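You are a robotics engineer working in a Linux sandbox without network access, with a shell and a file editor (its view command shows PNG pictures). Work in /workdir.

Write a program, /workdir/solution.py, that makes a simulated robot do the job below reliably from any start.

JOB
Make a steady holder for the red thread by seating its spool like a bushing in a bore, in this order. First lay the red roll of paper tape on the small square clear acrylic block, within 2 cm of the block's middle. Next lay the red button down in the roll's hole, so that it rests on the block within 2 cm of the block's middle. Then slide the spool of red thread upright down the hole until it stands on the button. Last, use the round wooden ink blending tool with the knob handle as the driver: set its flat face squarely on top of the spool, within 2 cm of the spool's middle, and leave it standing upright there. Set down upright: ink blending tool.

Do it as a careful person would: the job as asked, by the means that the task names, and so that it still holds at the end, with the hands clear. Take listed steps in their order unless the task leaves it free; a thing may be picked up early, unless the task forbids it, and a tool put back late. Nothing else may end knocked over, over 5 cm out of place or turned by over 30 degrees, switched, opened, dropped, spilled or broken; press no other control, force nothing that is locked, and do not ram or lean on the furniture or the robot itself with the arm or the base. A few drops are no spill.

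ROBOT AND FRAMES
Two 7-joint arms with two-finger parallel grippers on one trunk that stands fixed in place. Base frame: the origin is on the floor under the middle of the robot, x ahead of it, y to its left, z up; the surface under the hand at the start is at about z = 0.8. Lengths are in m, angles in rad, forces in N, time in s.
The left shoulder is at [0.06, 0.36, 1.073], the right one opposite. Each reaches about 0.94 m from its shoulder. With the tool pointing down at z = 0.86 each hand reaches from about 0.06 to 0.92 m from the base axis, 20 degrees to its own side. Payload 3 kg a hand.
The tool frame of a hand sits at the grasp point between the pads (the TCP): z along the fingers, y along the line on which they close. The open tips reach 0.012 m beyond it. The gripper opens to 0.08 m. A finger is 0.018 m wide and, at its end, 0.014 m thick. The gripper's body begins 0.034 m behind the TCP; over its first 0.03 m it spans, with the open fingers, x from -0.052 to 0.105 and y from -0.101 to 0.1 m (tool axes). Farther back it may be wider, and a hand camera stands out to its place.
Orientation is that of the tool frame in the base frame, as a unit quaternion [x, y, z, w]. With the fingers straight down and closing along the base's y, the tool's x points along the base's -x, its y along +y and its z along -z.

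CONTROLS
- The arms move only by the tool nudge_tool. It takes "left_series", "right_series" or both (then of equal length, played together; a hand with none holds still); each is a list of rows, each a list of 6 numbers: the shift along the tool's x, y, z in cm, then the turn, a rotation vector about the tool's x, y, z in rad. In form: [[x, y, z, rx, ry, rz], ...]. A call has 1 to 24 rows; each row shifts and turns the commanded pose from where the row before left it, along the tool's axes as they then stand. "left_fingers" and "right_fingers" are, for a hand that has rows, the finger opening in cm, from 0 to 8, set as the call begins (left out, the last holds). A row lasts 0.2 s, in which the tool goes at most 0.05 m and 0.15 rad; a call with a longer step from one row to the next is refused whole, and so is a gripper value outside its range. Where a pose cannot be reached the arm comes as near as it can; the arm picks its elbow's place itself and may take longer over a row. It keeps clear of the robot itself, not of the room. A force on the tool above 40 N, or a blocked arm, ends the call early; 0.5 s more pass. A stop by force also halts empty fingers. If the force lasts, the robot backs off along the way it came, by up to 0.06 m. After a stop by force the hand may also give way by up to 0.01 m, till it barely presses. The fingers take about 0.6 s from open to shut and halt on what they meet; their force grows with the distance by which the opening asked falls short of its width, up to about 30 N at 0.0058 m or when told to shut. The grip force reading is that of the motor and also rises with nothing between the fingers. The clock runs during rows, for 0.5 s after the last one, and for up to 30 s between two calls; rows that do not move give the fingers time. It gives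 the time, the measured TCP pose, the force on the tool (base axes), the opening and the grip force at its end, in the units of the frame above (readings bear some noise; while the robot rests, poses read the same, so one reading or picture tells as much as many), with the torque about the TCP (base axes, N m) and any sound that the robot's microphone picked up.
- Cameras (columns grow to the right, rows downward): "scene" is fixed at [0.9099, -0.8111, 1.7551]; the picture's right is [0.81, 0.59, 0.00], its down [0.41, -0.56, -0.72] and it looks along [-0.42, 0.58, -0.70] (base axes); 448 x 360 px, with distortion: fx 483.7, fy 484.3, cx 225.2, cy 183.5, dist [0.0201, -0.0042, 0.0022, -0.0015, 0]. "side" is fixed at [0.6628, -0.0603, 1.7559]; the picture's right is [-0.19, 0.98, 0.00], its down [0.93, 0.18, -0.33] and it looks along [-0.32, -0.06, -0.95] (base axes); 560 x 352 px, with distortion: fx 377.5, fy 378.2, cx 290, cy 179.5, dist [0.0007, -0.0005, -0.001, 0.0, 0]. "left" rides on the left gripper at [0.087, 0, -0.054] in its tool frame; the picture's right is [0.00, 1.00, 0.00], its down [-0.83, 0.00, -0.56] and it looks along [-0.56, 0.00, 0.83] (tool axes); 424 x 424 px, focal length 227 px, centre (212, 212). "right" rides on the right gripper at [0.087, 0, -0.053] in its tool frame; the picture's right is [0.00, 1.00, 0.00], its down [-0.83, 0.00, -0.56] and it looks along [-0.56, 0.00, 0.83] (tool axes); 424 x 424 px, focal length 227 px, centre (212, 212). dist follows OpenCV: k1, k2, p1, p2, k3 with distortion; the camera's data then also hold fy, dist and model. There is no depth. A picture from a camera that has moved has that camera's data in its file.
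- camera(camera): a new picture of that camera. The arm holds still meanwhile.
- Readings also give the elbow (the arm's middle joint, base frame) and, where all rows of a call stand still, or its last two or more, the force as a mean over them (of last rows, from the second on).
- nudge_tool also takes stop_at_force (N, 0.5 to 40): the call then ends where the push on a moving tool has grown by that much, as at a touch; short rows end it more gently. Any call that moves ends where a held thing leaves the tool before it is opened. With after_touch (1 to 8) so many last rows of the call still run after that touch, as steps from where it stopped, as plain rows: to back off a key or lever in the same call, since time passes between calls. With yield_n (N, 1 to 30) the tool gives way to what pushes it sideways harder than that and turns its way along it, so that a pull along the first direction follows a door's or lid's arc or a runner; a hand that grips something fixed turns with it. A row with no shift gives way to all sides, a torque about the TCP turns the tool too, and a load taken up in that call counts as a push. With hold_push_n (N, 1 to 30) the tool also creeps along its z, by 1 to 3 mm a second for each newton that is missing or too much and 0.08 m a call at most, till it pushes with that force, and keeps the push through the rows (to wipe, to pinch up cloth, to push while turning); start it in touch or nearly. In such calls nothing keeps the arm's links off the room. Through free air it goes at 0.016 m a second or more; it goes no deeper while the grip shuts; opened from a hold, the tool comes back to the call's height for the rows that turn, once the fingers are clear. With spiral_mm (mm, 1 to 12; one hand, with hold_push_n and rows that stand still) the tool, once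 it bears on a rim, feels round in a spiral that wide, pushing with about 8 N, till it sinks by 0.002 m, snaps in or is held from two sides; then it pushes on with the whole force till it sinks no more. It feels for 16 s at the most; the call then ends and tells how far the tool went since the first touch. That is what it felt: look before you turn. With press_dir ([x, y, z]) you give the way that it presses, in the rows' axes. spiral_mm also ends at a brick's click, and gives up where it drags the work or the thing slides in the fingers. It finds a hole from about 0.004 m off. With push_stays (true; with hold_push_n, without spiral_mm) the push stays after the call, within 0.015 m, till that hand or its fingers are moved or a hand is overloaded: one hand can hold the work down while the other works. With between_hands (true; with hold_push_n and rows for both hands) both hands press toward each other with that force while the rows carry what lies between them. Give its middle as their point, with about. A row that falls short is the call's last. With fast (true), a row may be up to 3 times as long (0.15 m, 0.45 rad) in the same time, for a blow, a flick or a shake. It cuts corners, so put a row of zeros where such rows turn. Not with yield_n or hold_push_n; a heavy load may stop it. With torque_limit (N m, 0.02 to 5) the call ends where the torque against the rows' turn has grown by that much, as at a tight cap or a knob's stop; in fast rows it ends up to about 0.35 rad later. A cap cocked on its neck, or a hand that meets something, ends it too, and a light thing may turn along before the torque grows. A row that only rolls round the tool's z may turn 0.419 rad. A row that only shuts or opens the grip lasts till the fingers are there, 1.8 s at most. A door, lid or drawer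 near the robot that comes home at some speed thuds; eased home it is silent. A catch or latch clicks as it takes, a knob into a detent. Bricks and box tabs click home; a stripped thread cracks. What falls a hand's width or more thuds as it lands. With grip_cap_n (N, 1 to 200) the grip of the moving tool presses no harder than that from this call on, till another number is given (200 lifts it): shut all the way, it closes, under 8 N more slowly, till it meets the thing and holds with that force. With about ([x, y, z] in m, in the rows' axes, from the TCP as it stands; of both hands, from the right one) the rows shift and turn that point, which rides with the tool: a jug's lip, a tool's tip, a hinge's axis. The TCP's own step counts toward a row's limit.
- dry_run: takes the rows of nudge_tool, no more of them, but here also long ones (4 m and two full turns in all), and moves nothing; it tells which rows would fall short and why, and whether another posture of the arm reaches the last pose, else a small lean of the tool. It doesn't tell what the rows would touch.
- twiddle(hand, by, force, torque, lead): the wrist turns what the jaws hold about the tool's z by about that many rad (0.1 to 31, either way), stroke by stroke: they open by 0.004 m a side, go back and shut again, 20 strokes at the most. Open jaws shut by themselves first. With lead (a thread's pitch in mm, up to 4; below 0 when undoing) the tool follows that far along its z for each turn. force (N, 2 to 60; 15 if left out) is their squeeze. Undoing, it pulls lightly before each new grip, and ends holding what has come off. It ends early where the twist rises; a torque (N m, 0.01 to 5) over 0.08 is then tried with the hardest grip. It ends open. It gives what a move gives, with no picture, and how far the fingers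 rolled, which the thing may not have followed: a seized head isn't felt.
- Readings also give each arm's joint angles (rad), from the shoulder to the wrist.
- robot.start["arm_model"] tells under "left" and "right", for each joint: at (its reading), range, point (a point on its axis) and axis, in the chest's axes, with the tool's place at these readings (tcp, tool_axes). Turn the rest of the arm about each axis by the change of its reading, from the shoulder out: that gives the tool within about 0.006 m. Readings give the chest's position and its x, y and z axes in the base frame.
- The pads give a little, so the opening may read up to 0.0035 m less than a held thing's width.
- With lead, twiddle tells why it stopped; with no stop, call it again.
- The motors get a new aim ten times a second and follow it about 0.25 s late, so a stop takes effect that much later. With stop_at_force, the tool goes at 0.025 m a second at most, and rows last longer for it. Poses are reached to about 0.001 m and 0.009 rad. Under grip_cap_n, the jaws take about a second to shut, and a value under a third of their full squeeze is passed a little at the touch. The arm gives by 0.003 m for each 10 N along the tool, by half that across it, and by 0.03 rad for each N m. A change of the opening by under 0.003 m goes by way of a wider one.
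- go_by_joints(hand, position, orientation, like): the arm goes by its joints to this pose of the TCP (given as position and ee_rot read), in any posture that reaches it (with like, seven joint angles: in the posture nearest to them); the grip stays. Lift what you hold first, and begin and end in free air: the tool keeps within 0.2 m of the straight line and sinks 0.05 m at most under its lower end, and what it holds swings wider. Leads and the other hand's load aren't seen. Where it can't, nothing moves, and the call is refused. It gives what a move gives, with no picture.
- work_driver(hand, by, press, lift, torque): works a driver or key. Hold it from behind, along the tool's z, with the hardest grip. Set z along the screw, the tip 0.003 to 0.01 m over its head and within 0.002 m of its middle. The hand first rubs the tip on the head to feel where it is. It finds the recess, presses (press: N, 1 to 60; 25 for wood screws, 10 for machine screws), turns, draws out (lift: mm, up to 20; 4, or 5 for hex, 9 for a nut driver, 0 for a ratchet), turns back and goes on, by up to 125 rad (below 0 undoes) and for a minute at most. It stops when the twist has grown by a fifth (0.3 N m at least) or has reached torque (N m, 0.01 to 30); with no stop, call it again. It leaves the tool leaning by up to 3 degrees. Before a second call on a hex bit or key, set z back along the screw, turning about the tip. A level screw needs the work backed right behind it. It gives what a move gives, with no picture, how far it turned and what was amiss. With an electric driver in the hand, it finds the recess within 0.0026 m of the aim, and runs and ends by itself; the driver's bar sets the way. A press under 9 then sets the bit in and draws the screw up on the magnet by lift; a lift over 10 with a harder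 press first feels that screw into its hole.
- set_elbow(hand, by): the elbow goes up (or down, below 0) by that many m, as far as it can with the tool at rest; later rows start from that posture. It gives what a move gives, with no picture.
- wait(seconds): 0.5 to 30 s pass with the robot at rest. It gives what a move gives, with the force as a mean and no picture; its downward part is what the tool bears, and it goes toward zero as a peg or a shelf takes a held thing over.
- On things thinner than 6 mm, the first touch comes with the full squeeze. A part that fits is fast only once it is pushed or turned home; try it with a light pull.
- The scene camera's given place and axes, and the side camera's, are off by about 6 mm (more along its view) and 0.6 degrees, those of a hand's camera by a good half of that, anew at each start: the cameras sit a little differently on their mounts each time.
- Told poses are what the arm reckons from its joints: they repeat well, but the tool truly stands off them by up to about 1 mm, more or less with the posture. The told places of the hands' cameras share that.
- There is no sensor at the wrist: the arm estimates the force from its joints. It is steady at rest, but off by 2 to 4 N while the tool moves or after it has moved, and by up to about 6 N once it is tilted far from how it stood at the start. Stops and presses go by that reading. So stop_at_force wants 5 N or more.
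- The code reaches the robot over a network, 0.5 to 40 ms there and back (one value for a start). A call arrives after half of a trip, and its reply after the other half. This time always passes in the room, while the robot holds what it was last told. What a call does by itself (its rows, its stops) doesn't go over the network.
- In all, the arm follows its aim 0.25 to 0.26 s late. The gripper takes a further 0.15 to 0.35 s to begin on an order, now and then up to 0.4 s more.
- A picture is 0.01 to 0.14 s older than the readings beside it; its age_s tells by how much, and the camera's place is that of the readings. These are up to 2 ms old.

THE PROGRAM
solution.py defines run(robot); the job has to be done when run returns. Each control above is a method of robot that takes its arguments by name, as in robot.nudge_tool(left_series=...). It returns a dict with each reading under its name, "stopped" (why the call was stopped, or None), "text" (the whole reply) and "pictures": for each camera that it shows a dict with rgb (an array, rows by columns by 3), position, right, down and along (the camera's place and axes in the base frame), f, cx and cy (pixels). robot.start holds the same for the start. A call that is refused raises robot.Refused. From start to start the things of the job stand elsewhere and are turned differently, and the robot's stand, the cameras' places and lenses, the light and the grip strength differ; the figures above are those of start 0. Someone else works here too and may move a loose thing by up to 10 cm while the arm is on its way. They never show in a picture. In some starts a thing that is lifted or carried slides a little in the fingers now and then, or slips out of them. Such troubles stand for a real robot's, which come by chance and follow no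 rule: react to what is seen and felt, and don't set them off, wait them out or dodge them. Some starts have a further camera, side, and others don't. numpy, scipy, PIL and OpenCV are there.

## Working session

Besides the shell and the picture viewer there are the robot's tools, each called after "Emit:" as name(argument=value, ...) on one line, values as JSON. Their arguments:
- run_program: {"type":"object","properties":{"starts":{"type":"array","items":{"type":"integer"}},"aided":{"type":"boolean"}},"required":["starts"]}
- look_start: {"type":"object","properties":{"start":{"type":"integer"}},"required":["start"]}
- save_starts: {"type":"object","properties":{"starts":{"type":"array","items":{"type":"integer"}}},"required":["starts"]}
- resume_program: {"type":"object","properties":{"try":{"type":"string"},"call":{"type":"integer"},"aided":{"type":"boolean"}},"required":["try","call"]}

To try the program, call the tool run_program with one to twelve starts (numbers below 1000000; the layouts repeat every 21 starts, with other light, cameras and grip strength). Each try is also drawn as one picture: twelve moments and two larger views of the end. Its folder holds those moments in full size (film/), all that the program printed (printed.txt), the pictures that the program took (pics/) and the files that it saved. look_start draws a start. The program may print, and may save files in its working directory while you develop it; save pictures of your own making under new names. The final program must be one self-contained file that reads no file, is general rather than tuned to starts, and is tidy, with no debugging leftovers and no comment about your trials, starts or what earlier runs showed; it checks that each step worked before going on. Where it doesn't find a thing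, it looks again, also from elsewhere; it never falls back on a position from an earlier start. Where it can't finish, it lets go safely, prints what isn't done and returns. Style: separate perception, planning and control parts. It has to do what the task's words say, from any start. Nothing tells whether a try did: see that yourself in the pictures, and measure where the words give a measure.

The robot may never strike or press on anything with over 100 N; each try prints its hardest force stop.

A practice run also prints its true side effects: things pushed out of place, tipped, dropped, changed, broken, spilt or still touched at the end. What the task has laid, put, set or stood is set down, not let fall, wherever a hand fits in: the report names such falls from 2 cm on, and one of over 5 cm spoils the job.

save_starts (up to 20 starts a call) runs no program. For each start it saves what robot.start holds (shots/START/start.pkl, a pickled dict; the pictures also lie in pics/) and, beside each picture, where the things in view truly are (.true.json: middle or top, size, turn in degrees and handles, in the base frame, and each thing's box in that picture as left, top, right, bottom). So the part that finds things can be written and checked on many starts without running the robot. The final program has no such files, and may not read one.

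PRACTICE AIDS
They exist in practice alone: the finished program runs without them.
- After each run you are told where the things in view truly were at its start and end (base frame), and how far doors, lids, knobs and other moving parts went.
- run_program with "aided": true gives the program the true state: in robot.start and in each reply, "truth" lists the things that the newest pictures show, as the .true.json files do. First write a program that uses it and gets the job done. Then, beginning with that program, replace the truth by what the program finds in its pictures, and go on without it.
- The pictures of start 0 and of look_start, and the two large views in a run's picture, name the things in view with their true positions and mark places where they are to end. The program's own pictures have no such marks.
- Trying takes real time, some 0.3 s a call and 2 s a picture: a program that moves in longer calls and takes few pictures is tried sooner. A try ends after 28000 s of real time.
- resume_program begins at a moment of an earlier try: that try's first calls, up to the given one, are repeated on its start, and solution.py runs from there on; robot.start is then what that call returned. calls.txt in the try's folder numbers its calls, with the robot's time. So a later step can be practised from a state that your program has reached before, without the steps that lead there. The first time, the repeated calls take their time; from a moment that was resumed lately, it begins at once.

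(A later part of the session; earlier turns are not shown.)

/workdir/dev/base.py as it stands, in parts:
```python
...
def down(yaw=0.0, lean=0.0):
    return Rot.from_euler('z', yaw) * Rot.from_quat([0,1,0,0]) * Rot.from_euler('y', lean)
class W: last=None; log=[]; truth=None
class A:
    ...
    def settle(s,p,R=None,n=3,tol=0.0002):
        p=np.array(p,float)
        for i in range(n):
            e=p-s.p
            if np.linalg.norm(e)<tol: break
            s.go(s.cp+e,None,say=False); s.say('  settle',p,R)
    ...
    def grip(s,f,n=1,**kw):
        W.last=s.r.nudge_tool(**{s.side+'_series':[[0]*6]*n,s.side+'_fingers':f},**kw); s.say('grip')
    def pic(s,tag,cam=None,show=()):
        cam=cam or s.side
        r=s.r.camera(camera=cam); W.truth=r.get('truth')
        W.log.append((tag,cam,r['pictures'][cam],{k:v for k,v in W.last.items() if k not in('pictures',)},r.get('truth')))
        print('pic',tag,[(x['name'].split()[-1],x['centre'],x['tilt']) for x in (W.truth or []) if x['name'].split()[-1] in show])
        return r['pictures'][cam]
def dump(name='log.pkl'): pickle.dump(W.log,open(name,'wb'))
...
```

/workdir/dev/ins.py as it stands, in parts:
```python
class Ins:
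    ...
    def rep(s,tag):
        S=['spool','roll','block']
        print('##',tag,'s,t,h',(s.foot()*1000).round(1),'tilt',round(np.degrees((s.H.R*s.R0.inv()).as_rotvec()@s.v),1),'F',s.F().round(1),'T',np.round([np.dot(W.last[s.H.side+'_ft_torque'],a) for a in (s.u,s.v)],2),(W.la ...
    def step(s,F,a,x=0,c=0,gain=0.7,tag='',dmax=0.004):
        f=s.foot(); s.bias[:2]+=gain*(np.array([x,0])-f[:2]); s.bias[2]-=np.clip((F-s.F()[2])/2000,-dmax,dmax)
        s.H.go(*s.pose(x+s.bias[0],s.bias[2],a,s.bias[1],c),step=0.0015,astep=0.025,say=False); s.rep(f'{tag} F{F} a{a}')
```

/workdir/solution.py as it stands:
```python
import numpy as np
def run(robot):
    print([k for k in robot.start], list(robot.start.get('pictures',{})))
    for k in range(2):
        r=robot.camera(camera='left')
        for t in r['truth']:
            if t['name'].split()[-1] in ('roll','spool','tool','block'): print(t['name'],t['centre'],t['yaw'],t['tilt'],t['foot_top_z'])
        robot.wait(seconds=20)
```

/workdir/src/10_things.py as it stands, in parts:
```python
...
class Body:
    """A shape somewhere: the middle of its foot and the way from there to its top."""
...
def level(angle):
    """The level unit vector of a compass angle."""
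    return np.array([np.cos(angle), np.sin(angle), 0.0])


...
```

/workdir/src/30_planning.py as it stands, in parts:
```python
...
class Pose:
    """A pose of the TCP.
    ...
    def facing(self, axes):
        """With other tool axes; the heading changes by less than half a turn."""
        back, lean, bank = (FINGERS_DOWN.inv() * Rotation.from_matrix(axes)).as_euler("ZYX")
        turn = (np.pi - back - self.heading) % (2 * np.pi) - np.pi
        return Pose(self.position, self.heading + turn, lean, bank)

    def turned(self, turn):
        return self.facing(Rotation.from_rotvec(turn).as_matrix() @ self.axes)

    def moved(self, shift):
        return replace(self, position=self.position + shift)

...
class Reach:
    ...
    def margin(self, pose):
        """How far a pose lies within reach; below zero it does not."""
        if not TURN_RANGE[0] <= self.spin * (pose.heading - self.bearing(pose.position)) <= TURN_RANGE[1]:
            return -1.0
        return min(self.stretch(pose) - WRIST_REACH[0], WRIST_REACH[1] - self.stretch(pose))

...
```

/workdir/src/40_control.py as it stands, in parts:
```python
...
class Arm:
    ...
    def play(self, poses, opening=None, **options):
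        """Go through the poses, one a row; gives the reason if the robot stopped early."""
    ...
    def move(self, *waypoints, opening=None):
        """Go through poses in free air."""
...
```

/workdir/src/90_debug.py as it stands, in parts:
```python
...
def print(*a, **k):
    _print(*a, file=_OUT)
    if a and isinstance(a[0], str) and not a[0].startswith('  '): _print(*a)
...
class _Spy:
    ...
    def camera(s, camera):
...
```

```bash
cd /workdir; cat > dev/harness.py <<'E'

class Resumed:
    def __init__(s,robot):
        s._r=robot; s.start=dict(robot.start); s.Refused=robot.Refused
        if len(s.start['pictures'])<2:
            s.start['pictures']={}
            for side in ('left','right'):
                r=robot.camera(camera=side); s.start['pictures'][side]=r['pictures'][side]
                s.start['truth']=(r.get('truth') or [])+(s.start.get('truth') or [] if side=='right' else [])
    def __getattr__(s,k): return getattr(s._r,k)
def thing(tr,name):
    return next((t for t in tr or [] if t['name'].split()[-1]==name),None)
def state(tr):
    r,s=thing(tr,'roll'),thing(tr,'spool')
    if not(r and s): return 'unseen'
    d=(np.array(s['centre'])-r['centre'])*1000; a=np.radians(s['tilt'])
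    return f"roll {r['centre']} y{r['yaw']} t{r['tilt']} spool d{d.round(0).tolist()} y{s['yaw']} t{s['tilt']} foot {s['centre'][2]*1000-21.45*np.cos(a)-829:.1f} low {s['centre'][2]*1000-21.45*np.cos(a)-13.75*np.sin(a)-818:.1f}"
E
cat > dev/x.sh <<'E'
#!/bin/bash
cd /workdir; cat src/[0-8]*.py dev/base.py dev/ins.py dev/harness.py dev/$1 > solution.py; python3 -m py_compile solution.py
E
chmod +x dev/x.sh
python3 - <<'E'
s=open('/workdir/dev/ins.py').read()
s=s.replace("[(x['name'].split()[-1],x['centre'],x['tilt']) for x in W.last['truth'] if x['name'].split()[-1] in S][:3])","state(W.last['truth']),'w',W.last[s.H.side+'_width'])")
open('/workdir/dev/ins.py','w').write(s)
E
cat > dev/e70.py <<'E'
def run(robot):
    rb=Resumed(robot); arm=Arm(rb,'left'); print(arm.aim, state(rb.start['truth']))
    a=np.radians(32); d=np.radians(209-360); axis=level(d)*np.sin(a)+UP*np.cos(a)
    foot=np.array([0.602,-0.063,0.843])-0.02145*axis; b=np.array([0,0,0.036])
    pose=Pose(foot+0.036*axis,d).turned(Body(SPOOL,foot,axis).tilt); print(pose,arm.reach.margin(pose))
    arm.move(pose.moved(0.05*axis),opening=0.045); arm.move(pose.moved(0.02*axis)); arm.play([pose.moved(x*axis) for x in (0.015,0.01,0.005,0,0,0,0)])
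    arm.settle(pose.position)
    W.last=arm.readings; H=A(robot,'left'); H.pic('before'); print(state(W.truth)); H.grip(0,n=2); H.pic('gripped'); print(state(W.truth))
    R=H.R; H.cR=down(d)
    I=Ins(H,b,[0.611,-0.058,0.829],sign=-1); I.R0=down(d); I.u=level(d); I.v=np.cross(UP,I.u); H.cR=R
    I.bias=I.foot(); I.rep('in')
    for F,aa in ((8,a),(14,a),(16,0.5),(18,0.44),(20,0.38),(22,0.32),(25,0.26),(28,0.2),(30,0.14),(30,0.08),(30,0.03),(30,0),(30,0)):
        I.step(F,aa,-0.0003); 
        if aa in (0.38,0.2,0): H.pic('r')
    dump()
E
dev/x.sh e70.py
```

```text
(no output)
```

Emit:
resume_program(try="048_start131", call=262, aided=true)

```text
start 131: the program ran to its end; ended at 517 s after 29 calls; force stops 0; side effects: spool red is still touched; picture: runs/050_start131/film.png
truly, at the start (base frame, m): red paper tape roll middle [0.449, -0.205, 0.807], turned 91.0 degrees; small acrylic block middle [0.612, -0.058, 0.809], turned -75.0 degrees; button middle [0.493, -0.133, 0.802], turned 178.0 degrees; thread spool middle [0.467, 0.376, 0.821], turned -129.0 degrees; ink blending tool middle [0.441, -0.08, 0.832], turned 130.0 degrees; large acrylic block middle [0.555, 0.225, 0.806], turned -82.0 degrees; white background card middle [0.57, 0.35, 0.8], turned -94.0 degrees; button middle [0.455, -0.25, 0.802], turned -90.0 degrees; cream note card middle [0.655, 0.225, 0.8], turned -87.0 degrees; medium silver snowflake middle [0.627, -0.048, 0.804], turned -88.0 degrees; white card panel middle [0.668, -0.055, 0.804], turned -129.0 degrees; large silver snowflake middle [0.684, -0.084, 0.804], turned -33.0 degrees; grid paper pad middle [0.674, -0.061, 0.802], turned -90.0 degrees; noel stamp middle [0.735, 0.32, 0.813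], turned -100.0 degrees; small silver snowflake middle [0.669, -0.017, 0.804], turned -67.0 degrees; blue ink pad lid middle [0.755, 0.225, 0.812], turned -95.0 degrees
truly, at the end (base frame, m): red paper tape roll middle [0.627, -0.051, 0.822], turned 157.0 degrees; small acrylic block middle [0.613, -0.058, 0.809], turned -75.0 degrees; button middle [0.625, -0.052, 0.816], turned -159.0 degrees; thread spool middle [0.619, -0.054, 0.842], turned 3.0 degrees; ink blending tool middle [0.446, -0.087, 0.832], turned -45.0 degrees; medium silver snowflake middle [0.628, -0.048, 0.804], turned -88.0 degrees; white card panel middle [0.669, -0.055, 0.804], turned -129.0 degrees; grid paper pad middle [0.675, -0.061, 0.802], turned -90.0 degrees; small silver snowflake middle [0.67, -0.017, 0.804], turned -67.0 degrees; large silver snowflake middle [0.685, -0.084, 0.804], turned -33.0 degrees; practice card middle [0.807, -0.193, 0.816], turned -100.0 degrees; aqua snowflake middle [0.782, -0.228, 0.817], turned -77.0 degrees; scratched cutting plate middle [0.801, -0.207, 0.814], turned -96.0 degrees; frosted base plate middle [0.802, -0.212, 0.807], turned -97.0 degrees; yellow plastic shim middle [0.808, -0.209, 0.812], turned -93.0 degrees; button middle [0.455, -0.25, 0.802], turned -90.0 degrees
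55.0 t2 spool d[-9.0, -5.0, 21.0] y1.0 t33 foot -4.0 low -0.5 w 0.0264
##  F8 a0.5585053606381855 s,t,h [-0.7  0.3 -4.7] tilt 32.4 F [-1.6  0.1  4.7] T [-0.14 -0.03]  roll [0.611, -0.059, 0.822] y155.0 t1 spool d[-9.0, -5.0, 20.0] y0.0 t34 foot -4.8 low -1.5 w 0.0264
##  F14 a0.5585053606381855 s,t,h [ 0.3  0.8 -5.1] tilt 32.5 F [-1.  -2.1 12.2] T [-0.14 -0.11]  roll [0.611, -0.059, 0.822] y156.0 t0 spool d[-9.0, -5.0, 20.0] y0.0 t35 foot -4.6 low -1.5 w 0.0264
##  F16 a0.5 s,t,h [ 0.6  1.4 -5.9] tilt 29.1 F [ 1.8  0.2 12.3] T [-0.01 -0.03]  roll [0.613, -0.059, 0.822] y156.0 t1 spool d[-10.0, -5.0, 20.0] y0.0 t34 foot -4.8 low -1.5 w 0.0264
##  F18 a0.44 s,t,h [ 1.   1.7 -6.8] tilt 25.9 F [ 2.6 -1.  14.9] T [ 0.07 -0.05]  roll [0.614, -0.059, 0.822] y156.0 t1 spool d[-9.0, -5.0, 20.0] y1.0 t33 foot -5.0 low -1.5 w 0.0264
##  F20 a0.38 s,t,h [ 0.9  1.9 -7.1] tilt 22.3 F [ 4.6 -0.4 18.7] T [ 0.08 -0.12]  roll [0.615, -0.059, 0.822] y156.0 t0 spool d[-9.0, -4.0, 20.0] y1.0 t30 foot -5.6 low -1.5 w 0.0264
pic r []
##  F22 a0.32 s,t,h [ 0.7  1.6 -7.9] tilt 19.2 F [ 4.4  1.7 20.1] T [ 0.15 -0.08]  roll [0.616, -0.058, 0.822] y156.0 t0 spool d[-8.0, -4.0, 20.0] y1.0 t29 foot -5.8 low -1.4 w 0.0264
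##  F25 a0.26 s,t,h [-0.3  0.9 -8.4] tilt 15.4 F [ 7.6  4.2 23.1] T [0.03 0.16]  roll [0.618, -0.056, 0.822] y156.0 t0 spool d[-8.0, -4.0, 20.0] y1.0 t28 foot -5.9 low -1.4 w 0.0266
##  F28 a0.2 s,t,h [ 0.3  0.7 -8.7] tilt 11.9 F [ 7.8  0.6 26.5] T [0.13 0.1 ]  roll [0.619, -0.055, 0.822] y156.0 t0 spool d[-8.0, -4.0, 20.0] y2.0 t27 foot -6.1 low -1.4 w 0.0266
pic r []
##  F30 a0.14 s,t,h [-2.9 -0.1 -9.4] tilt 8.9 F [ 4.5  1.7 29. ] T [0.09 0.17]  roll [0.623, -0.052, 0.822] y157.0 t0 spool d[-8.0, -3.0, 20.0] y2.0 t26 foot -6.3 low -1.3 w 0.0266
##  F30 a0.08 s,t,h [-0.9 -0.5 -9.7] tilt 5.2 F [ 5.9 -2.1 30.4] T [0.01 0.08]  roll [0.623, -0.052, 0.822] y157.0 t1 spool d[-8.0, -3.0, 20.0] y2.0 t26 foot -6.3 low -1.3 w 0.0266
##  F30 a0.03 s,t,h [-0.1 -0.8 -9.7] tilt 2.6 F [ 9.1 -3.1 29.7] T [0.22 0.17]  roll [0.623, -0.052, 0.822] y157.0 t1 spool d[-7.0, -3.0, 20.0] y2.0 t25 foot -6.4 low -1.3 w 0.0269
##  F30 a0 s,t,h [-2.3  0.2 -9.9] tilt 0.8 F [ 3.4 -2.1 29.9] T [0.26 0.18]  roll [0.627, -0.051, 0.822] y157.0 t2 spool d[-7.0, -3.0, 20.0] y3.0 t25 foot -6.4 low -1.3 w 0.0269
pic r []
##  F30 a0 s,t,h [-2.1  0.2 -9.9] tilt 0.8 F [ 0.4 -1.  29.3] T [0.31 0.09]  roll [0.627, -0.051, 0.822] y157.0 t2 spool d[-8.0, -3.0, 20.0] y3.0 t25 foot -6.4 low -1.3 w 0.0269
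pic r []
```

```bash
cd /workdir; cat > dev/e71.py <<'E'
def run(robot):
    rb=Resumed(robot); arm=Arm(rb,'left')
    a=np.radians(32); d=np.radians(209-360); u=level(d); axis=u*np.sin(a)+UP*np.cos(a)
    edge=np.array([0.602,-0.063,0.843])+0.02145*axis+0.01375*(UP*np.sin(a)-u*np.cos(a)); b=np.array([0,0,0.0126])
    pose=Pose(edge+0.0126*UP-0.003*u,d)
    arm.move(pose.moved(0.03*UP),opening=0.0); arm.move(pose.moved(0.004*UP)); arm.settle(pose.position)
    W.last=arm.readings; H=A(robot,'left'); H.cp=arm.aim.position.copy(); H.cR=down(d)
    I=Ins(H,b,edge-0.003*u,sign=-1); I.R0=down(d); I.u=u; I.v=np.cross(UP,u); I.bias=I.foot(); I.rep('over')
    for F,x in ((8,0),(8,-2),(10,-4),(14,-6),(20,-8),(26,-9.5),(32,-11),(34,-12.5),(35,-14),(35,-15.5),(35,-17),(35,-18.5),(35,-20),(35,-21.5),(35,-23)):
        f=I.foot(); I.bias[0]+=0.3*(x/1000-f[0])+ (x-getattr(I,'x',0))/1000*0.7; I.x=x
        I.bias[1]+=0.5*(0-f[1]); I.bias[2]-=np.clip((F-I.F()[2])/2200,-0.004,0.004)
        H.go(*I.pose(I.bias[0],I.bias[2],0,I.bias[1]),step=0.001,say=False,hold=2); I.rep(f'F{F} x{x}')
        if W.last['stopped']: I.bias=I.foot()
        r=thing(W.last['truth'],'roll')
        if r and gap(r['centre'],[0.611,-0.058])>0.005: break
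    H.pic('end'); H.go(H.p+[0,0,0.03],say=False,step=0.005); H.pic('up'); print(state(W.truth))
    dump()
E
dev/x.sh e71.py
```

```text
(no output)
```

Emit:
resume_program(try="048_start131", call=262, aided=true)

```text
start 131: the program ran to its end; ended at 504 s after 11 calls; force stops 0; side effects: none; picture: runs/051_start131/film.png
truly, at the start (base frame, m): red paper tape roll middle [0.449, -0.205, 0.807], turned 91.0 degrees; small acrylic block middle [0.612, -0.058, 0.809], turned -75.0 degrees; button middle [0.493, -0.133, 0.802], turned 178.0 degrees; thread spool middle [0.467, 0.376, 0.821], turned -129.0 degrees; ink blending tool middle [0.441, -0.08, 0.832], turned 130.0 degrees; large acrylic block middle [0.555, 0.225, 0.806], turned -82.0 degrees; white background card middle [0.57, 0.35, 0.8], turned -94.0 degrees; button middle [0.455, -0.25, 0.802], turned -90.0 degrees; cream note card middle [0.655, 0.225, 0.8], turned -87.0 degrees; medium silver snowflake middle [0.627, -0.048, 0.804], turned -88.0 degrees; white card panel middle [0.668, -0.055, 0.804], turned -129.0 degrees; large silver snowflake middle [0.684, -0.084, 0.804], turned -33.0 degrees; grid paper pad middle [0.674, -0.061, 0.802], turned -90.0 degrees; noel stamp middle [0.735, 0.32, 0.813], turned -100.0 degrees; small silver snowflake middle [0.669, -0.017, 0.804], turned -67.0 degrees; blue ink pad lid middle [0.755, 0.225, 0.812], turned -95.0 degrees
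truly, at the end (base frame, m): red paper tape roll middle [0.617, -0.055, 0.822], turned 155.0 degrees; small acrylic block middle [0.613, -0.058, 0.809], turned -75.0 degrees; button middle [0.616, -0.055, 0.816], turned -159.0 degrees; thread spool middle [0.607, -0.06, 0.842], turned -1.0 degrees; ink blending tool middle [0.446, -0.087, 0.832], turned -45.0 degrees; medium silver snowflake middle [0.627, -0.048, 0.804], turned -88.0 degrees; white card panel middle [0.669, -0.055, 0.804], turned -129.0 degrees; grid paper pad middle [0.674, -0.061, 0.802], turned -90.0 degrees; small silver snowflake middle [0.669, -0.017, 0.804], turned -67.0 degrees; large silver snowflake middle [0.685, -0.084, 0.804], turned -33.0 degrees; practice card middle [0.806, -0.193, 0.816], turned -100.0 degrees; aqua snowflake middle [0.781, -0.228, 0.817], turned -77.0 degrees; scratched cutting plate middle [0.8, -0.208, 0.814], turned -96.0 degrees; frosted base plate middle [0.802, -0.212, 0.807], turned -97.0 degrees; yellow plastic shim middle [0.808, -0.209, 0.812], turned -93.0 degrees; button middle [0.455, -0.25, 0.802], turned -90.0 degrees
## over s,t,h [-0.1 -0.3  4.1] tilt 0.0 F [ 0.1  0.3 -0.1] T [ 0.   -0.12]  roll [0.611, -0.058, 0.822] y154.0 t0 spool d[-9.0, -5.0, 21.0] y1.0 t32 foot -4.2 low -0.5 w 0.0
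## F8 x0 s,t,h [ 0.  -0.1  0.1] tilt 0.0 F [-0.  -1.3  0. ] T [ 0.21 -0.11]  roll [0.611, -0.058, 0.822] y154.0 t0 spool d[-9.0, -5.0, 21.0] y1.0 t32 foot -4.2 low -0.5 w 0.0
## F8 x-2 s,t,h [-1.8 -0.  -2.4] tilt -0.1 F [0.3 0.6 1.6] T [ 0.05 -0.15]  roll [0.612, -0.058, 0.822] y154.0 t1 spool d[-10.0, -4.0, 20.0] y0.0 t34 foot -4.8 low -1.5 w 0.0
## F10 x-4 s,t,h [-3.2  0.5 -2.5] tilt -0.1 F [2.1 0.  8.9] T [ 0.07 -0.26]  roll [0.614, -0.057, 0.822] y155.0 t1 spool d[-10.0, -5.0, 20.0] y-1.0 t35 foot -4.6 low -1.5 w 0.0
## F14 x-6 s,t,h [-6.   1.  -2.3] tilt -0.1 F [ 2.6  0.1 11.4] T [ 0.08 -0.29]  roll [0.616, -0.056, 0.822] y155.0 t2 spool d[-10.0, -5.0, 20.0] y-1.0 t34 foot -4.8 low -1.5 w 0.0
pic end []
pic up []
roll [0.617, -0.055, 0.822] y155.0 t2 spool d[-10.0, -5.0, 20.0] y-1.0 t35 foot -4.6 low -1.5
```

```bash
cd /workdir; cat runs/051_start131/printed.txt | cut -c1-230
```

```text
## over s,t,h [-0.1 -0.3  4.1] tilt 0.0 F [ 0.1  0.3 -0.1] T [ 0.   -0.12]  roll [0.611, -0.058, 0.822] y154.0 t0 spool d[-9.0, -5.0, 21.0] y1.0 t32 foot -4.2 low -0.5 w 0.0
## F8 x0 s,t,h [ 0.  -0.1  0.1] tilt 0.0 F [-0.  -1.3  0. ] T [ 0.21 -0.11]  roll [0.611, -0.058, 0.822] y154.0 t0 spool d[-9.0, -5.0, 21.0] y1.0 t32 foot -4.2 low -0.5 w 0.0
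## F8 x-2 s,t,h [-1.8 -0.  -2.4] tilt -0.1 F [0.3 0.6 1.6] T [ 0.05 -0.15]  roll [0.612, -0.058, 0.822] y154.0 t1 spool d[-10.0, -4.0, 20.0] y0.0 t34 foot -4.8 low -1.5 w 0.0
## F10 x-4 s,t,h [-3.2  0.5 -2.5] tilt -0.1 F [2.1 0.  8.9] T [ 0.07 -0.26]  roll [0.614, -0.057, 0.822] y155.0 t1 spool d[-10.0, -5.0, 20.0] y-1.0 t35 foot -4.6 low -1.5 w 0.0
## F14 x-6 s,t,h [-6.   1.  -2.3] tilt -0.1 F [ 2.6  0.1 11.4] T [ 0.08 -0.29]  roll [0.616, -0.056, 0.822] y155.0 t2 spool d[-10.0, -5.0, 20.0] y-1.0 t34 foot -4.8 low -1.5 w 0.0
pic end []
pic up []
roll [0.617, -0.055, 0.822] y155.0 t2 spool d[-10.0, -5.0, 20.0] y-1.0 t35 foot -4.6 low -1.5
```

```bash
cd /workdir; cat > dev/e72.py <<'E'
def run(robot):
    rb=Resumed(robot); arm=Arm(rb,'left')
    a=np.radians(32); d=np.radians(209-360); hd=d+np.pi/2; axis=level(d)*np.sin(a)+UP*np.cos(a)
    foot=np.array([0.602,-0.063,0.843])-0.02145*axis; b=np.array([0,0,0.034])
    R0=down(hd); Rt=Rot.from_rotvec(np.cross(UP,level(d))*a)*R0
    pose=Pose(foot+b[2]*axis,hd).facing(Rt.as_matrix()); print(pose,arm.reach.margin(pose))
    arm.move(pose.moved(0.05*axis),opening=0.040); arm.move(pose.moved(0.025*axis)); arm.settle(pose.position+0.025*axis); p=arm.aim; arm.play([p.moved(-x*axis) for x in (0.005,0.01,0.015,0.02,0.025,0.025,0.025,0.025)])
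    W.last=arm.readings; H=A(robot,'left'); H.pic('before'); print(state(W.truth)); H.grip(0,n=2); H.pic('gripped'); print(state(W.truth))
    R=H.R
    I=Ins(H,b,[0.611,-0.058,0.829],sign=-1); I.R0=R0; I.u=level(d); I.v=np.cross(UP,I.u); H.cR=R
    I.bias=I.foot(); I.rep('in')
    for F,aa in ((6,a),(8,0.5),(10,0.44),(12,0.38),(14,0.32),(16,0.26),(18,0.2),(20,0.14),(20,0.08),(20,0.03),(20,-0.03),(20,-0.09),(20,-0.15)):
        r=thing(W.last['truth'],'roll')
        I.step(F,aa,I.foot()[0]+I.F()[0]/6700*1.0); 
        if aa in (0.38,0.2,0.03): H.pic('r')
    H.pic('end')
    dump()
E
dev/x.sh e72.py
```

```text
(no output)
```

Emit:
resume_program(try="048_start131", call=262, aided=true)

```text
start 131: the program ran to its end; ended at 510 s after 25 calls; force stops 0; side effects: spool red is still touched; washi red does not stay where it was left; picture: runs/052_start131/film.png
truly, at the start (base frame, m): red paper tape roll middle [0.449, -0.205, 0.807], turned 91.0 degrees; small acrylic block middle [0.612, -0.058, 0.809], turned -75.0 degrees; button middle [0.493, -0.133, 0.802], turned 178.0 degrees; thread spool middle [0.467, 0.376, 0.821], turned -129.0 degrees; ink blending tool middle [0.441, -0.08, 0.832], turned 130.0 degrees; large acrylic block middle [0.555, 0.225, 0.806], turned -82.0 degrees; white background card middle [0.57, 0.35, 0.8], turned -94.0 degrees; button middle [0.455, -0.25, 0.802], turned -90.0 degrees; cream note card middle [0.655, 0.225, 0.8], turned -87.0 degrees; medium silver snowflake middle [0.627, -0.048, 0.804], turned -88.0 degrees; white card panel middle [0.668, -0.055, 0.804], turned -129.0 degrees; large silver snowflake middle [0.684, -0.084, 0.804], turned -33.0 degrees; grid paper pad middle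 [0.674, -0.061, 0.802], turned -90.0 degrees; noel stamp middle [0.735, 0.32, 0.813], turned -100.0 degrees; small silver snowflake middle [0.669, -0.017, 0.804], turned -67.0 degrees; blue ink pad lid middle [0.755, 0.225, 0.812], turned -95.0 degrees
truly, at the end (base frame, m): red paper tape roll middle [0.619, -0.055, 0.829], turned 151.0 degrees; small acrylic block middle [0.614, -0.057, 0.809], turned -75.0 degrees; button middle [0.578, -0.083, 0.805], turned -166.0 degrees; thread spool middle [0.622, -0.052, 0.851], turned 3.0 degrees; ink blending tool middle [0.446, -0.087, 0.832], turned -45.0 degrees; medium silver snowflake middle [0.628, -0.047, 0.804], turned -88.0 degrees; white card panel middle [0.67, -0.054, 0.804], turned -129.0 degrees; grid paper pad middle [0.674, -0.061, 0.802], turned -90.0 degrees; small silver snowflake middle [0.67, -0.017, 0.804], turned -67.0 degrees; large silver snowflake middle [0.686, -0.083, 0.804], turned -33.0 degrees; practice card middle [0.806, -0.193, 0.816], turned -100.0 degrees; scratched cutting plate middle [0.801, -0.208, 0.814], turned -96.0 degrees; aqua snowflake middle [0.782, -0.228, 0.817], turned -77.0 degrees; frosted base plate middle [0.802, -0.212, 0.807], turned -97.0 degrees; yellow plastic shim middle [0.808, -0.209, 0.812], turned -93.0 degrees; button middle [0.455, -0.25, 0.802], turned -90.0 degrees
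ll [0.611, -0.058, 0.822] y154.0 t2 spool d[-8.0, -5.0, 21.0] y1.0 t32 foot -4.2 low -0.5 w 0.0269
##  F6 a0.5585053606381855 s,t,h [-2.1  0.4 -4.3] tilt 32.1 F [ 0.1 -0.4  4.7] T [ 0.03 -0.06]  roll [0.612, -0.058, 0.822] y155.0 t1 spool d[-9.0, -5.0, 21.0] y1.0 t32 foot -4.2 low -0.5 w 0.0269
##  F8 a0.5 s,t,h [-2.7  1.  -4.7] tilt 29.1 F [0.2 0.8 4.9] T [0.1  0.07]  roll [0.613, -0.059, 0.822] y155.0 t1 spool d[-8.0, -4.0, 21.0] y1.0 t29 foot -4.8 low -0.4 w 0.0269
##  F10 a0.44 s,t,h [-3.2  1.1 -4.8] tilt 25.9 F [-0.4  1.5  9.2] T [ 0.17 -0.02]  roll [0.614, -0.058, 0.822] y155.0 t2 spool d[-8.0, -4.0, 21.0] y2.0 t26 foot -5.3 low -0.3 w 0.0269
##  F12 a0.38 s,t,h [-3.7  0.9 -4.8] tilt 22.5 F [-0.2 -0.1 12.3] T [0.01 0.14]  roll [0.614, -0.058, 0.822] y155.0 t3 spool d[-6.0, -3.0, 22.0] y2.0 t23 foot -4.7 low 0.9 w 0.0269
pic r []
##  F14 a0.32 s,t,h [-4.8  0.7 -4.4] tilt 19.0 F [-0.6  1.6 11. ] T [0.01 0.08]  roll [0.615, -0.057, 0.823] y156.0 t5 spool d[-5.0, -3.0, 22.0] y3.0 t20 foot -4.2 low 2.1 w 0.0269
##  F16 a0.26 s,t,h [-4.9 -0.3 -9. ] tilt 15.5 F [ 3.  -0.1 12.4] T [-0.12 -0.01]  roll [0.613, -0.059, 0.825] y153.0 t11 spool d[-5.0, 0.0, 22.0] y2.0 t16 foot -2.6 low 4.6 w 0.0161
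##  F18 a0.2 s,t,h [-5.2  0.4 -9.1] tilt 12.0 F [ 1.3  0.2 14.8] T [-0.04  0.08]  roll [0.614, -0.058, 0.825] y154.0 t12 spool d[-3.0, -1.0, 23.0] y3.0 t13 foot -1.9 low 6.0 w 0.0161
pic r []
##  F20 a0.14 s,t,h [-5.6  0.9 -9. ] tilt 8.8 F [ 3.2 -0.6 19.2] T [0.11 0.13]  roll [0.615, -0.058, 0.825] y154.0 t14 spool d[-3.0, 0.0, 23.0] y3.0 t11 foot -2.1 low 6.3 w 0.0161
##  F20 a0.08 s,t,h [-6.   1.  -8.8] tilt 5.4 F [ 0.7  1.3 19.9] T [0.1  0.21]  roll [0.616, -0.058, 0.826] y154.0 t16 spool d[-2.0, 1.0, 23.0] y3.0 t8 foot -1.2 low 7.8 w 0.0161
##  F20 a0.03 s,t,h [-6.5  0.7 -8.3] tilt 2.4 F [ 2.9 -0.6 20.5] T [0.13 0.07]  roll [0.617, -0.057, 0.827] y153.0 t18 spool d[-1.0, 1.0, 22.0] y3.0 t6 foot -1.3 low 8.2 w 0.0161
pic r []
##  F20 a-0.03 s,t,h [-7.1 -0.4 -7.7] tilt -0.7 F [ 1.1  1.7 20.1] T [0.27 0.18]  roll [0.617, -0.056, 0.828] y153.0 t21 spool d[0.0, 2.0, 22.0] y3.0 t5 foot -0.4 low 9.4 w 0.0161
##  F20 a-0.09 s,t,h [-7.8 -0.6 -7.3] tilt -4.4 F [ 2.2  0.1 23. ] T [0.15 0.18]  roll [0.618, -0.055, 0.828] y152.0 t25 spool d[1.0, 2.0, 22.0] y3.0 t6 foot -0.3 low 9.2 w 0.0161
##  F20 a-0.15 s,t,h [-8.7 -0.4 -6.5] tilt -8.1 F [ 1.1 -1.5 22.5] T [0.13 0.02]  roll [0.619, -0.055, 0.829] y151.0 t28 spool d[3.0, 3.0, 22.0] y3.0 t8 foot 0.8 low 9.8 w 0.0161
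pic end []
```

```bash
cd /workdir; cat runs/052_start131/printed.txt | cut -c1-230 | head -12
```

```text
Pose(position=array([ 0.59618335, -0.06622422,  0.853643  ]), heading=np.float64(-1.064650843716541), lean=np.float64(0.0), bank=np.float64(-0.5585053606381856)) 0.14190366197549242
pic before []
roll [0.611, -0.058, 0.822] y154.0 t0 spool d[-9.0, -5.0, 21.0] y1.0 t32 foot -4.2 low -0.5
grip t 495.7 p [ 0.5964 -0.0655  0.854 ] err None None F [1.0, 0.3, -0.6] w 0.0269 37.2 stop 
pic gripped []
roll [0.611, -0.058, 0.822] y154.0 t2 spool d[-8.0, -5.0, 21.0] y1.0 t32 foot -4.2 low -0.5
## in s,t,h [-1.6 -0.6 -3.8] tilt 32.0 F [-1.   0.2 -0.6] T [ 0.11 -0.03]  roll [0.611, -0.058, 0.822] y154.0 t2 spool d[-8.0, -5.0, 21.0] y1.0 t32 foot -4.2 low -0.5 w 0.0269
##  F6 a0.5585053606381855 s,t,h [-2.1  0.4 -4.3] tilt 32.1 F [ 0.1 -0.4  4.7] T [ 0.03 -0.06]  roll [0.612, -0.058, 0.822] y155.0 t1 spool d[-9.0, -5.0, 21.0] y1.0 t32 foot -4.2 low -0.5 w 0.0269
##  F8 a0.5 s,t,h [-2.7  1.  -4.7] tilt 29.1 F [0.2 0.8 4.9] T [0.1  0.07]  roll [0.613, -0.059, 0.822] y155.0 t1 spool d[-8.0, -4.0, 21.0] y1.0 t29 foot -4.8 low -0.4 w 0.0269
##  F10 a0.44 s,t,h [-3.2  1.1 -4.8] tilt 25.9 F [-0.4  1.5  9.2] T [ 0.17 -0.02]  roll [0.614, -0.058, 0.822] y155.0 t2 spool d[-8.0, -4.0, 21.0] y2.0 t26 foot -5.3 low -0.3 w 0.0269
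##  F12 a0.38 s,t,h [-3.7  0.9 -4.8] tilt 22.5 F [-0.2 -0.1 12.3] T [0.01 0.14]  roll [0.614, -0.058, 0.822] y155.0 t3 spool d[-6.0, -3.0, 22.0] y2.0 t23 foot -4.7 low 0.9 w 0.0269
pic r []
```

```bash
cd /workdir; ls; ls dev | tail -50; wc -l src/*; cat dev/x.sh; cat dev/e72.py
```

```text
__pycache__
dev
pics
runs
shots
solution.py
src
start0
lib.py
m0.png
m3.png
mont.py
r.txt
s.txt
sc.png
sd.png
sheet.py
short.sh
showlog.py
solution_v3.py
solution_v4.py
solution_v5.py
sp.py
src_v1
src_v2
t.txt
t1.py
t10.py
t11.py
t12.py
t13.py
t14.py
t15.py
t16.py
t17.py
t18.py
t2.py
t20.py
t21.py
t22.py
t23.py
t3.py
t4.py
t5.py
t50.py
t51.py
t52.py
t53.py
t54.py
t55.py
t56.py
t6.py
t7.py
t70.py
t8.py
t9.py
tile.py
x.sh
   49 src/00_head.py
  148 src/10_things.py
  481 src/20_perception.py
  328 src/30_planning.py
  164 src/40_control.py
  320 src/50_bench.py
  222 src/60_job.py
  101 src/90_debug.py
 1813 total
#!/bin/bash
cd /workdir; cat src/[0-8]*.py dev/base.py dev/ins.py dev/harness.py dev/$1 > solution.py; python3 -m py_compile solution.py
def run(robot):
    rb=Resumed(robot); arm=Arm(rb,'left')
    a=np.radians(32); d=np.radians(209-360); hd=d+np.pi/2; axis=level(d)*np.sin(a)+UP*np.cos(a)
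    foot=np.array([0.602,-0.063,0.843])-0.02145*axis; b=np.array([0,0,0.034])
    R0=down(hd); Rt=Rot.from_rotvec(np.cross(UP,level(d))*a)*R0
    pose=Pose(foot+b[2]*axis,hd).facing(Rt.as_matrix()); print(pose,arm.reach.margin(pose))
    arm.move(pose.moved(0.05*axis),opening=0.040); arm.move(pose.moved(0.025*axis)); arm.settle(pose.position+0.025*axis); p=arm.aim; arm.play([p.moved(-x*axis) for x in (0.005,0.01,0.015,0.02,0.025,0.025,0.025,0.025)])
    W.last=arm.readings; H=A(robot,'left'); H.pic('before'); print(state(W.truth)); H.grip(0,n=2); H.pic('gripped'); print(state(W.truth))
    R=H.R
    I=Ins(H,b,[0.611,-0.058,0.829],sign=-1); I.R0=R0; I.u=level(d); I.v=np.cross(UP,I.u); H.cR=R
    I.bias=I.foot(); I.rep('in')
    for F,aa in ((6,a),(8,0.5),(10,0.44),(12,0.38),(14,0.32),(16,0.26),(18,0.2),(20,0.14),(20,0.08),(20,0.03),(20,-0.03),(20,-0.09),(20,-0.15)):
        r=thing(W.last['truth'],'roll')
        I.step(F,aa,I.foot()[0]+I.F()[0]/6700*1.0); 
        if aa in (0.38,0.2,0.03): H.pic('r')
    H.pic('end')
    dump()
```

```bash
cd /workdir; cat dev/base.py dev/ins.py dev/harness.py dev/e70.py
```

```text
import numpy as np, pickle, json
from scipy.spatial.transform import Rotation as Rot
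def down(yaw=0.0, lean=0.0):
    return Rot.from_euler('z', yaw) * Rot.from_quat([0,1,0,0]) * Rot.from_euler('y', lean)
class W: last=None; log=[]; truth=None
class A:
    def __init__(s, robot, side):
        s.r=robot; s.side=side
        if W.last is None: W.last=robot.start; W.truth=robot.start.get('truth')
        s.sync()
    def sync(s): s.cp=s.p; s.cR=s.R
    @property
    def p(s): return np.array(W.last[s.side+'_position'])
    @property
    def R(s): return Rot.from_quat(W.last[s.side+'_ee_rot'])
    def go(s,p,R=None,f=None,step=0.04,astep=0.14,say=True,hold=0,**kw):
        R=s.cR if R is None else R; p=np.array(p,float); p0,R0=s.cp,s.cR
        rv=(R0.inv()*R).as_rotvec()
        n=int(max(1,np.ceil(np.linalg.norm(p-p0)/step),np.ceil(np.linalg.norm(rv)/astep)))
        rows=[list(map(float,np.r_[(R0*Rot.from_rotvec(rv*i/n)).inv().apply((p-p0)/n)*100,rv/n])) for i in range(n)]+[[0.]*6]*hold
        s.cp,s.cR=p,R
        for i in range(0,len(rows),24):
            a={s.side+'_series':rows[i:i+24]}
            if f is not None: a[s.side+'_fingers']=f
            W.last=s.r.nudge_tool(**a,**kw)
            if W.last['stopped']: s.sync(); break
        if say: s.say('go',p,R)
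        return W.last
    def settle(s,p,R=None,n=3,tol=0.0002):
        p=np.array(p,float)
        for i in range(n):
            e=p-s.p
            if np.linalg.norm(e)<tol: break
            s.go(s.cp+e,None,say=False); s.say('  settle',p,R)
    def say(s,tag,p=None,R=None):
        l=W.last
        print(tag,'t',l['time'],'p',s.p,'err',None if p is None else ((s.p-np.array(p))*1000).round(1),None if R is None else (R.inv()*s.R).as_rotvec().round(4),'F',l[s.side+'_contact_force'],'w',l[s.side+'_width'],l[s.side+'_finger_force'],'stop',(l['stopped'] or '')[:60],*[f'{k}={v}' for k,v in l.items() if not k.startswith(('left','right','chest','stop')) and k not in('text','time','stopped','truth','pictures','arm_model')])
    def grip(s,f,n=1,**kw):
        W.last=s.r.nudge_tool(**{s.side+'_series':[[0]*6]*n,s.side+'_fingers':f},**kw); s.say('grip')
    def pic(s,tag,cam=None,show=()):
        cam=cam or s.side
        r=s.r.camera(camera=cam); W.truth=r.get('truth')
        W.log.append((tag,cam,r['pictures'][cam],{k:v for k,v in W.last.items() if k not in('pictures',)},r.get('truth')))
        print('pic',tag,[(x['name'].split()[-1],x['centre'],x['tilt']) for x in (W.truth or []) if x['name'].split()[-1] in show])
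        return r['pictures'][cam]
def dump(name='log.pkl'): pickle.dump(W.log,open(name,'wb'))
def truth(name):
    return [np.array(x['centre']) for x in W.truth if x['name']==name]
class Ins:
    def __init__(s,H,b,hole,sign=1,axis='y'):
        s.H=H; s.b=np.array(b); s.hole=np.array(hole); s.R0=H.R
        u=s.R0.apply([sign,0,0] if axis=='y' else [0,sign,0]); u[2]=0; s.u=u/np.linalg.norm(u); s.v=np.cross([0,0,1],s.u); s.bias=np.zeros(3)
    def pose(s,x,h,a,t=0,c=0):
        Rn=Rot.from_rotvec(s.v*a+s.u*c)*s.R0
        return s.hole+s.u*x+s.v*t+[0,0,h]-Rn.apply(s.b),Rn
    def foot(s):
        f=s.H.p+s.H.R.apply(s.b)-s.hole; return np.array([f@s.u,f@s.v,f[2]])
    def F(s): return np.array([np.dot(W.last[s.H.side+'_contact_force'],a) for a in (s.u,s.v,[0,0,1])])
    def rep(s,tag):
        S=['spool','roll','block']
        print('##',tag,'s,t,h',(s.foot()*1000).round(1),'tilt',round(np.degrees((s.H.R*s.R0.inv()).as_rotvec()@s.v),1),'F',s.F().round(1),'T',np.round([np.dot(W.last[s.H.side+'_ft_torque'],a) for a in (s.u,s.v)],2),(W.last['stopped'] or '')[:50],state(W.last['truth']),'w',W.last[s.H.side+'_width'])
    def step(s,F,a,x=0,c=0,gain=0.7,tag='',dmax=0.004):
        f=s.foot(); s.bias[:2]+=gain*(np.array([x,0])-f[:2]); s.bias[2]-=np.clip((F-s.F()[2])/2000,-dmax,dmax)
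        s.H.go(*s.pose(x+s.bias[0],s.bias[2],a,s.bias[1],c),step=0.0015,astep=0.025,say=False); s.rep(f'{tag} F{F} a{a}')

class Resumed:
    def __init__(s,robot):
        s._r=robot; s.start=dict(robot.start); s.Refused=robot.Refused
        if len(s.start['pictures'])<2:
            s.start['pictures']={}
            for side in ('left','right'):
                r=robot.camera(camera=side); s.start['pictures'][side]=r['pictures'][side]
                s.start['truth']=(r.get('truth') or [])+(s.start.get('truth') or [] if side=='right' else [])
    def __getattr__(s,k): return getattr(s._r,k)
def thing(tr,name):
    return next((t for t in tr or [] if t['name'].split()[-1]==name),None)
def state(tr):
    r,s=thing(tr,'roll'),thing(tr,'spool')
    if not(r and s): return 'unseen'
    d=(np.array(s['centre'])-r['centre'])*1000; a=np.radians(s['tilt'])
    return f"roll {r['centre']} y{r['yaw']} t{r['tilt']} spool d{d.round(0).tolist()} y{s['yaw']} t{s['tilt']} foot {s['centre'][2]*1000-21.45*np.cos(a)-829:.1f} low {s['centre'][2]*1000-21.45*np.cos(a)-13.75*np.sin(a)-818:.1f}"
def run(robot):
    rb=Resumed(robot); arm=Arm(rb,'left'); print(arm.aim, state(rb.start['truth']))
    a=np.radians(32); d=np.radians(209-360); axis=level(d)*np.sin(a)+UP*np.cos(a)
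    foot=np.array([0.602,-0.063,0.843])-0.02145*axis; b=np.array([0,0,0.036])
    pose=Pose(foot+0.036*axis,d).turned(Body(SPOOL,foot,axis).tilt); print(pose,arm.reach.margin(pose))
    arm.move(pose.moved(0.05*axis),opening=0.045); arm.move(pose.moved(0.02*axis)); arm.play([pose.moved(x*axis) for x in (0.015,0.01,0.005,0,0,0,0)])
    arm.settle(pose.position)
    W.last=arm.readings; H=A(robot,'left'); H.pic('before'); print(state(W.truth)); H.grip(0,n=2); H.pic('gripped'); print(state(W.truth))
    R=H.R; H.cR=down(d)
    I=Ins(H,b,[0.611,-0.058,0.829],sign=-1); I.R0=down(d); I.u=level(d); I.v=np.cross(UP,I.u); H.cR=R
    I.bias=I.foot(); I.rep('in')
    for F,aa in ((8,a),(14,a),(16,0.5),(18,0.44),(20,0.38),(22,0.32),(25,0.26),(28,0.2),(30,0.14),(30,0.08),(30,0.03),(30,0),(30,0)):
        I.step(F,aa,-0.0003); 
        if aa in (0.38,0.2,0): H.pic('r')
    dump()
```

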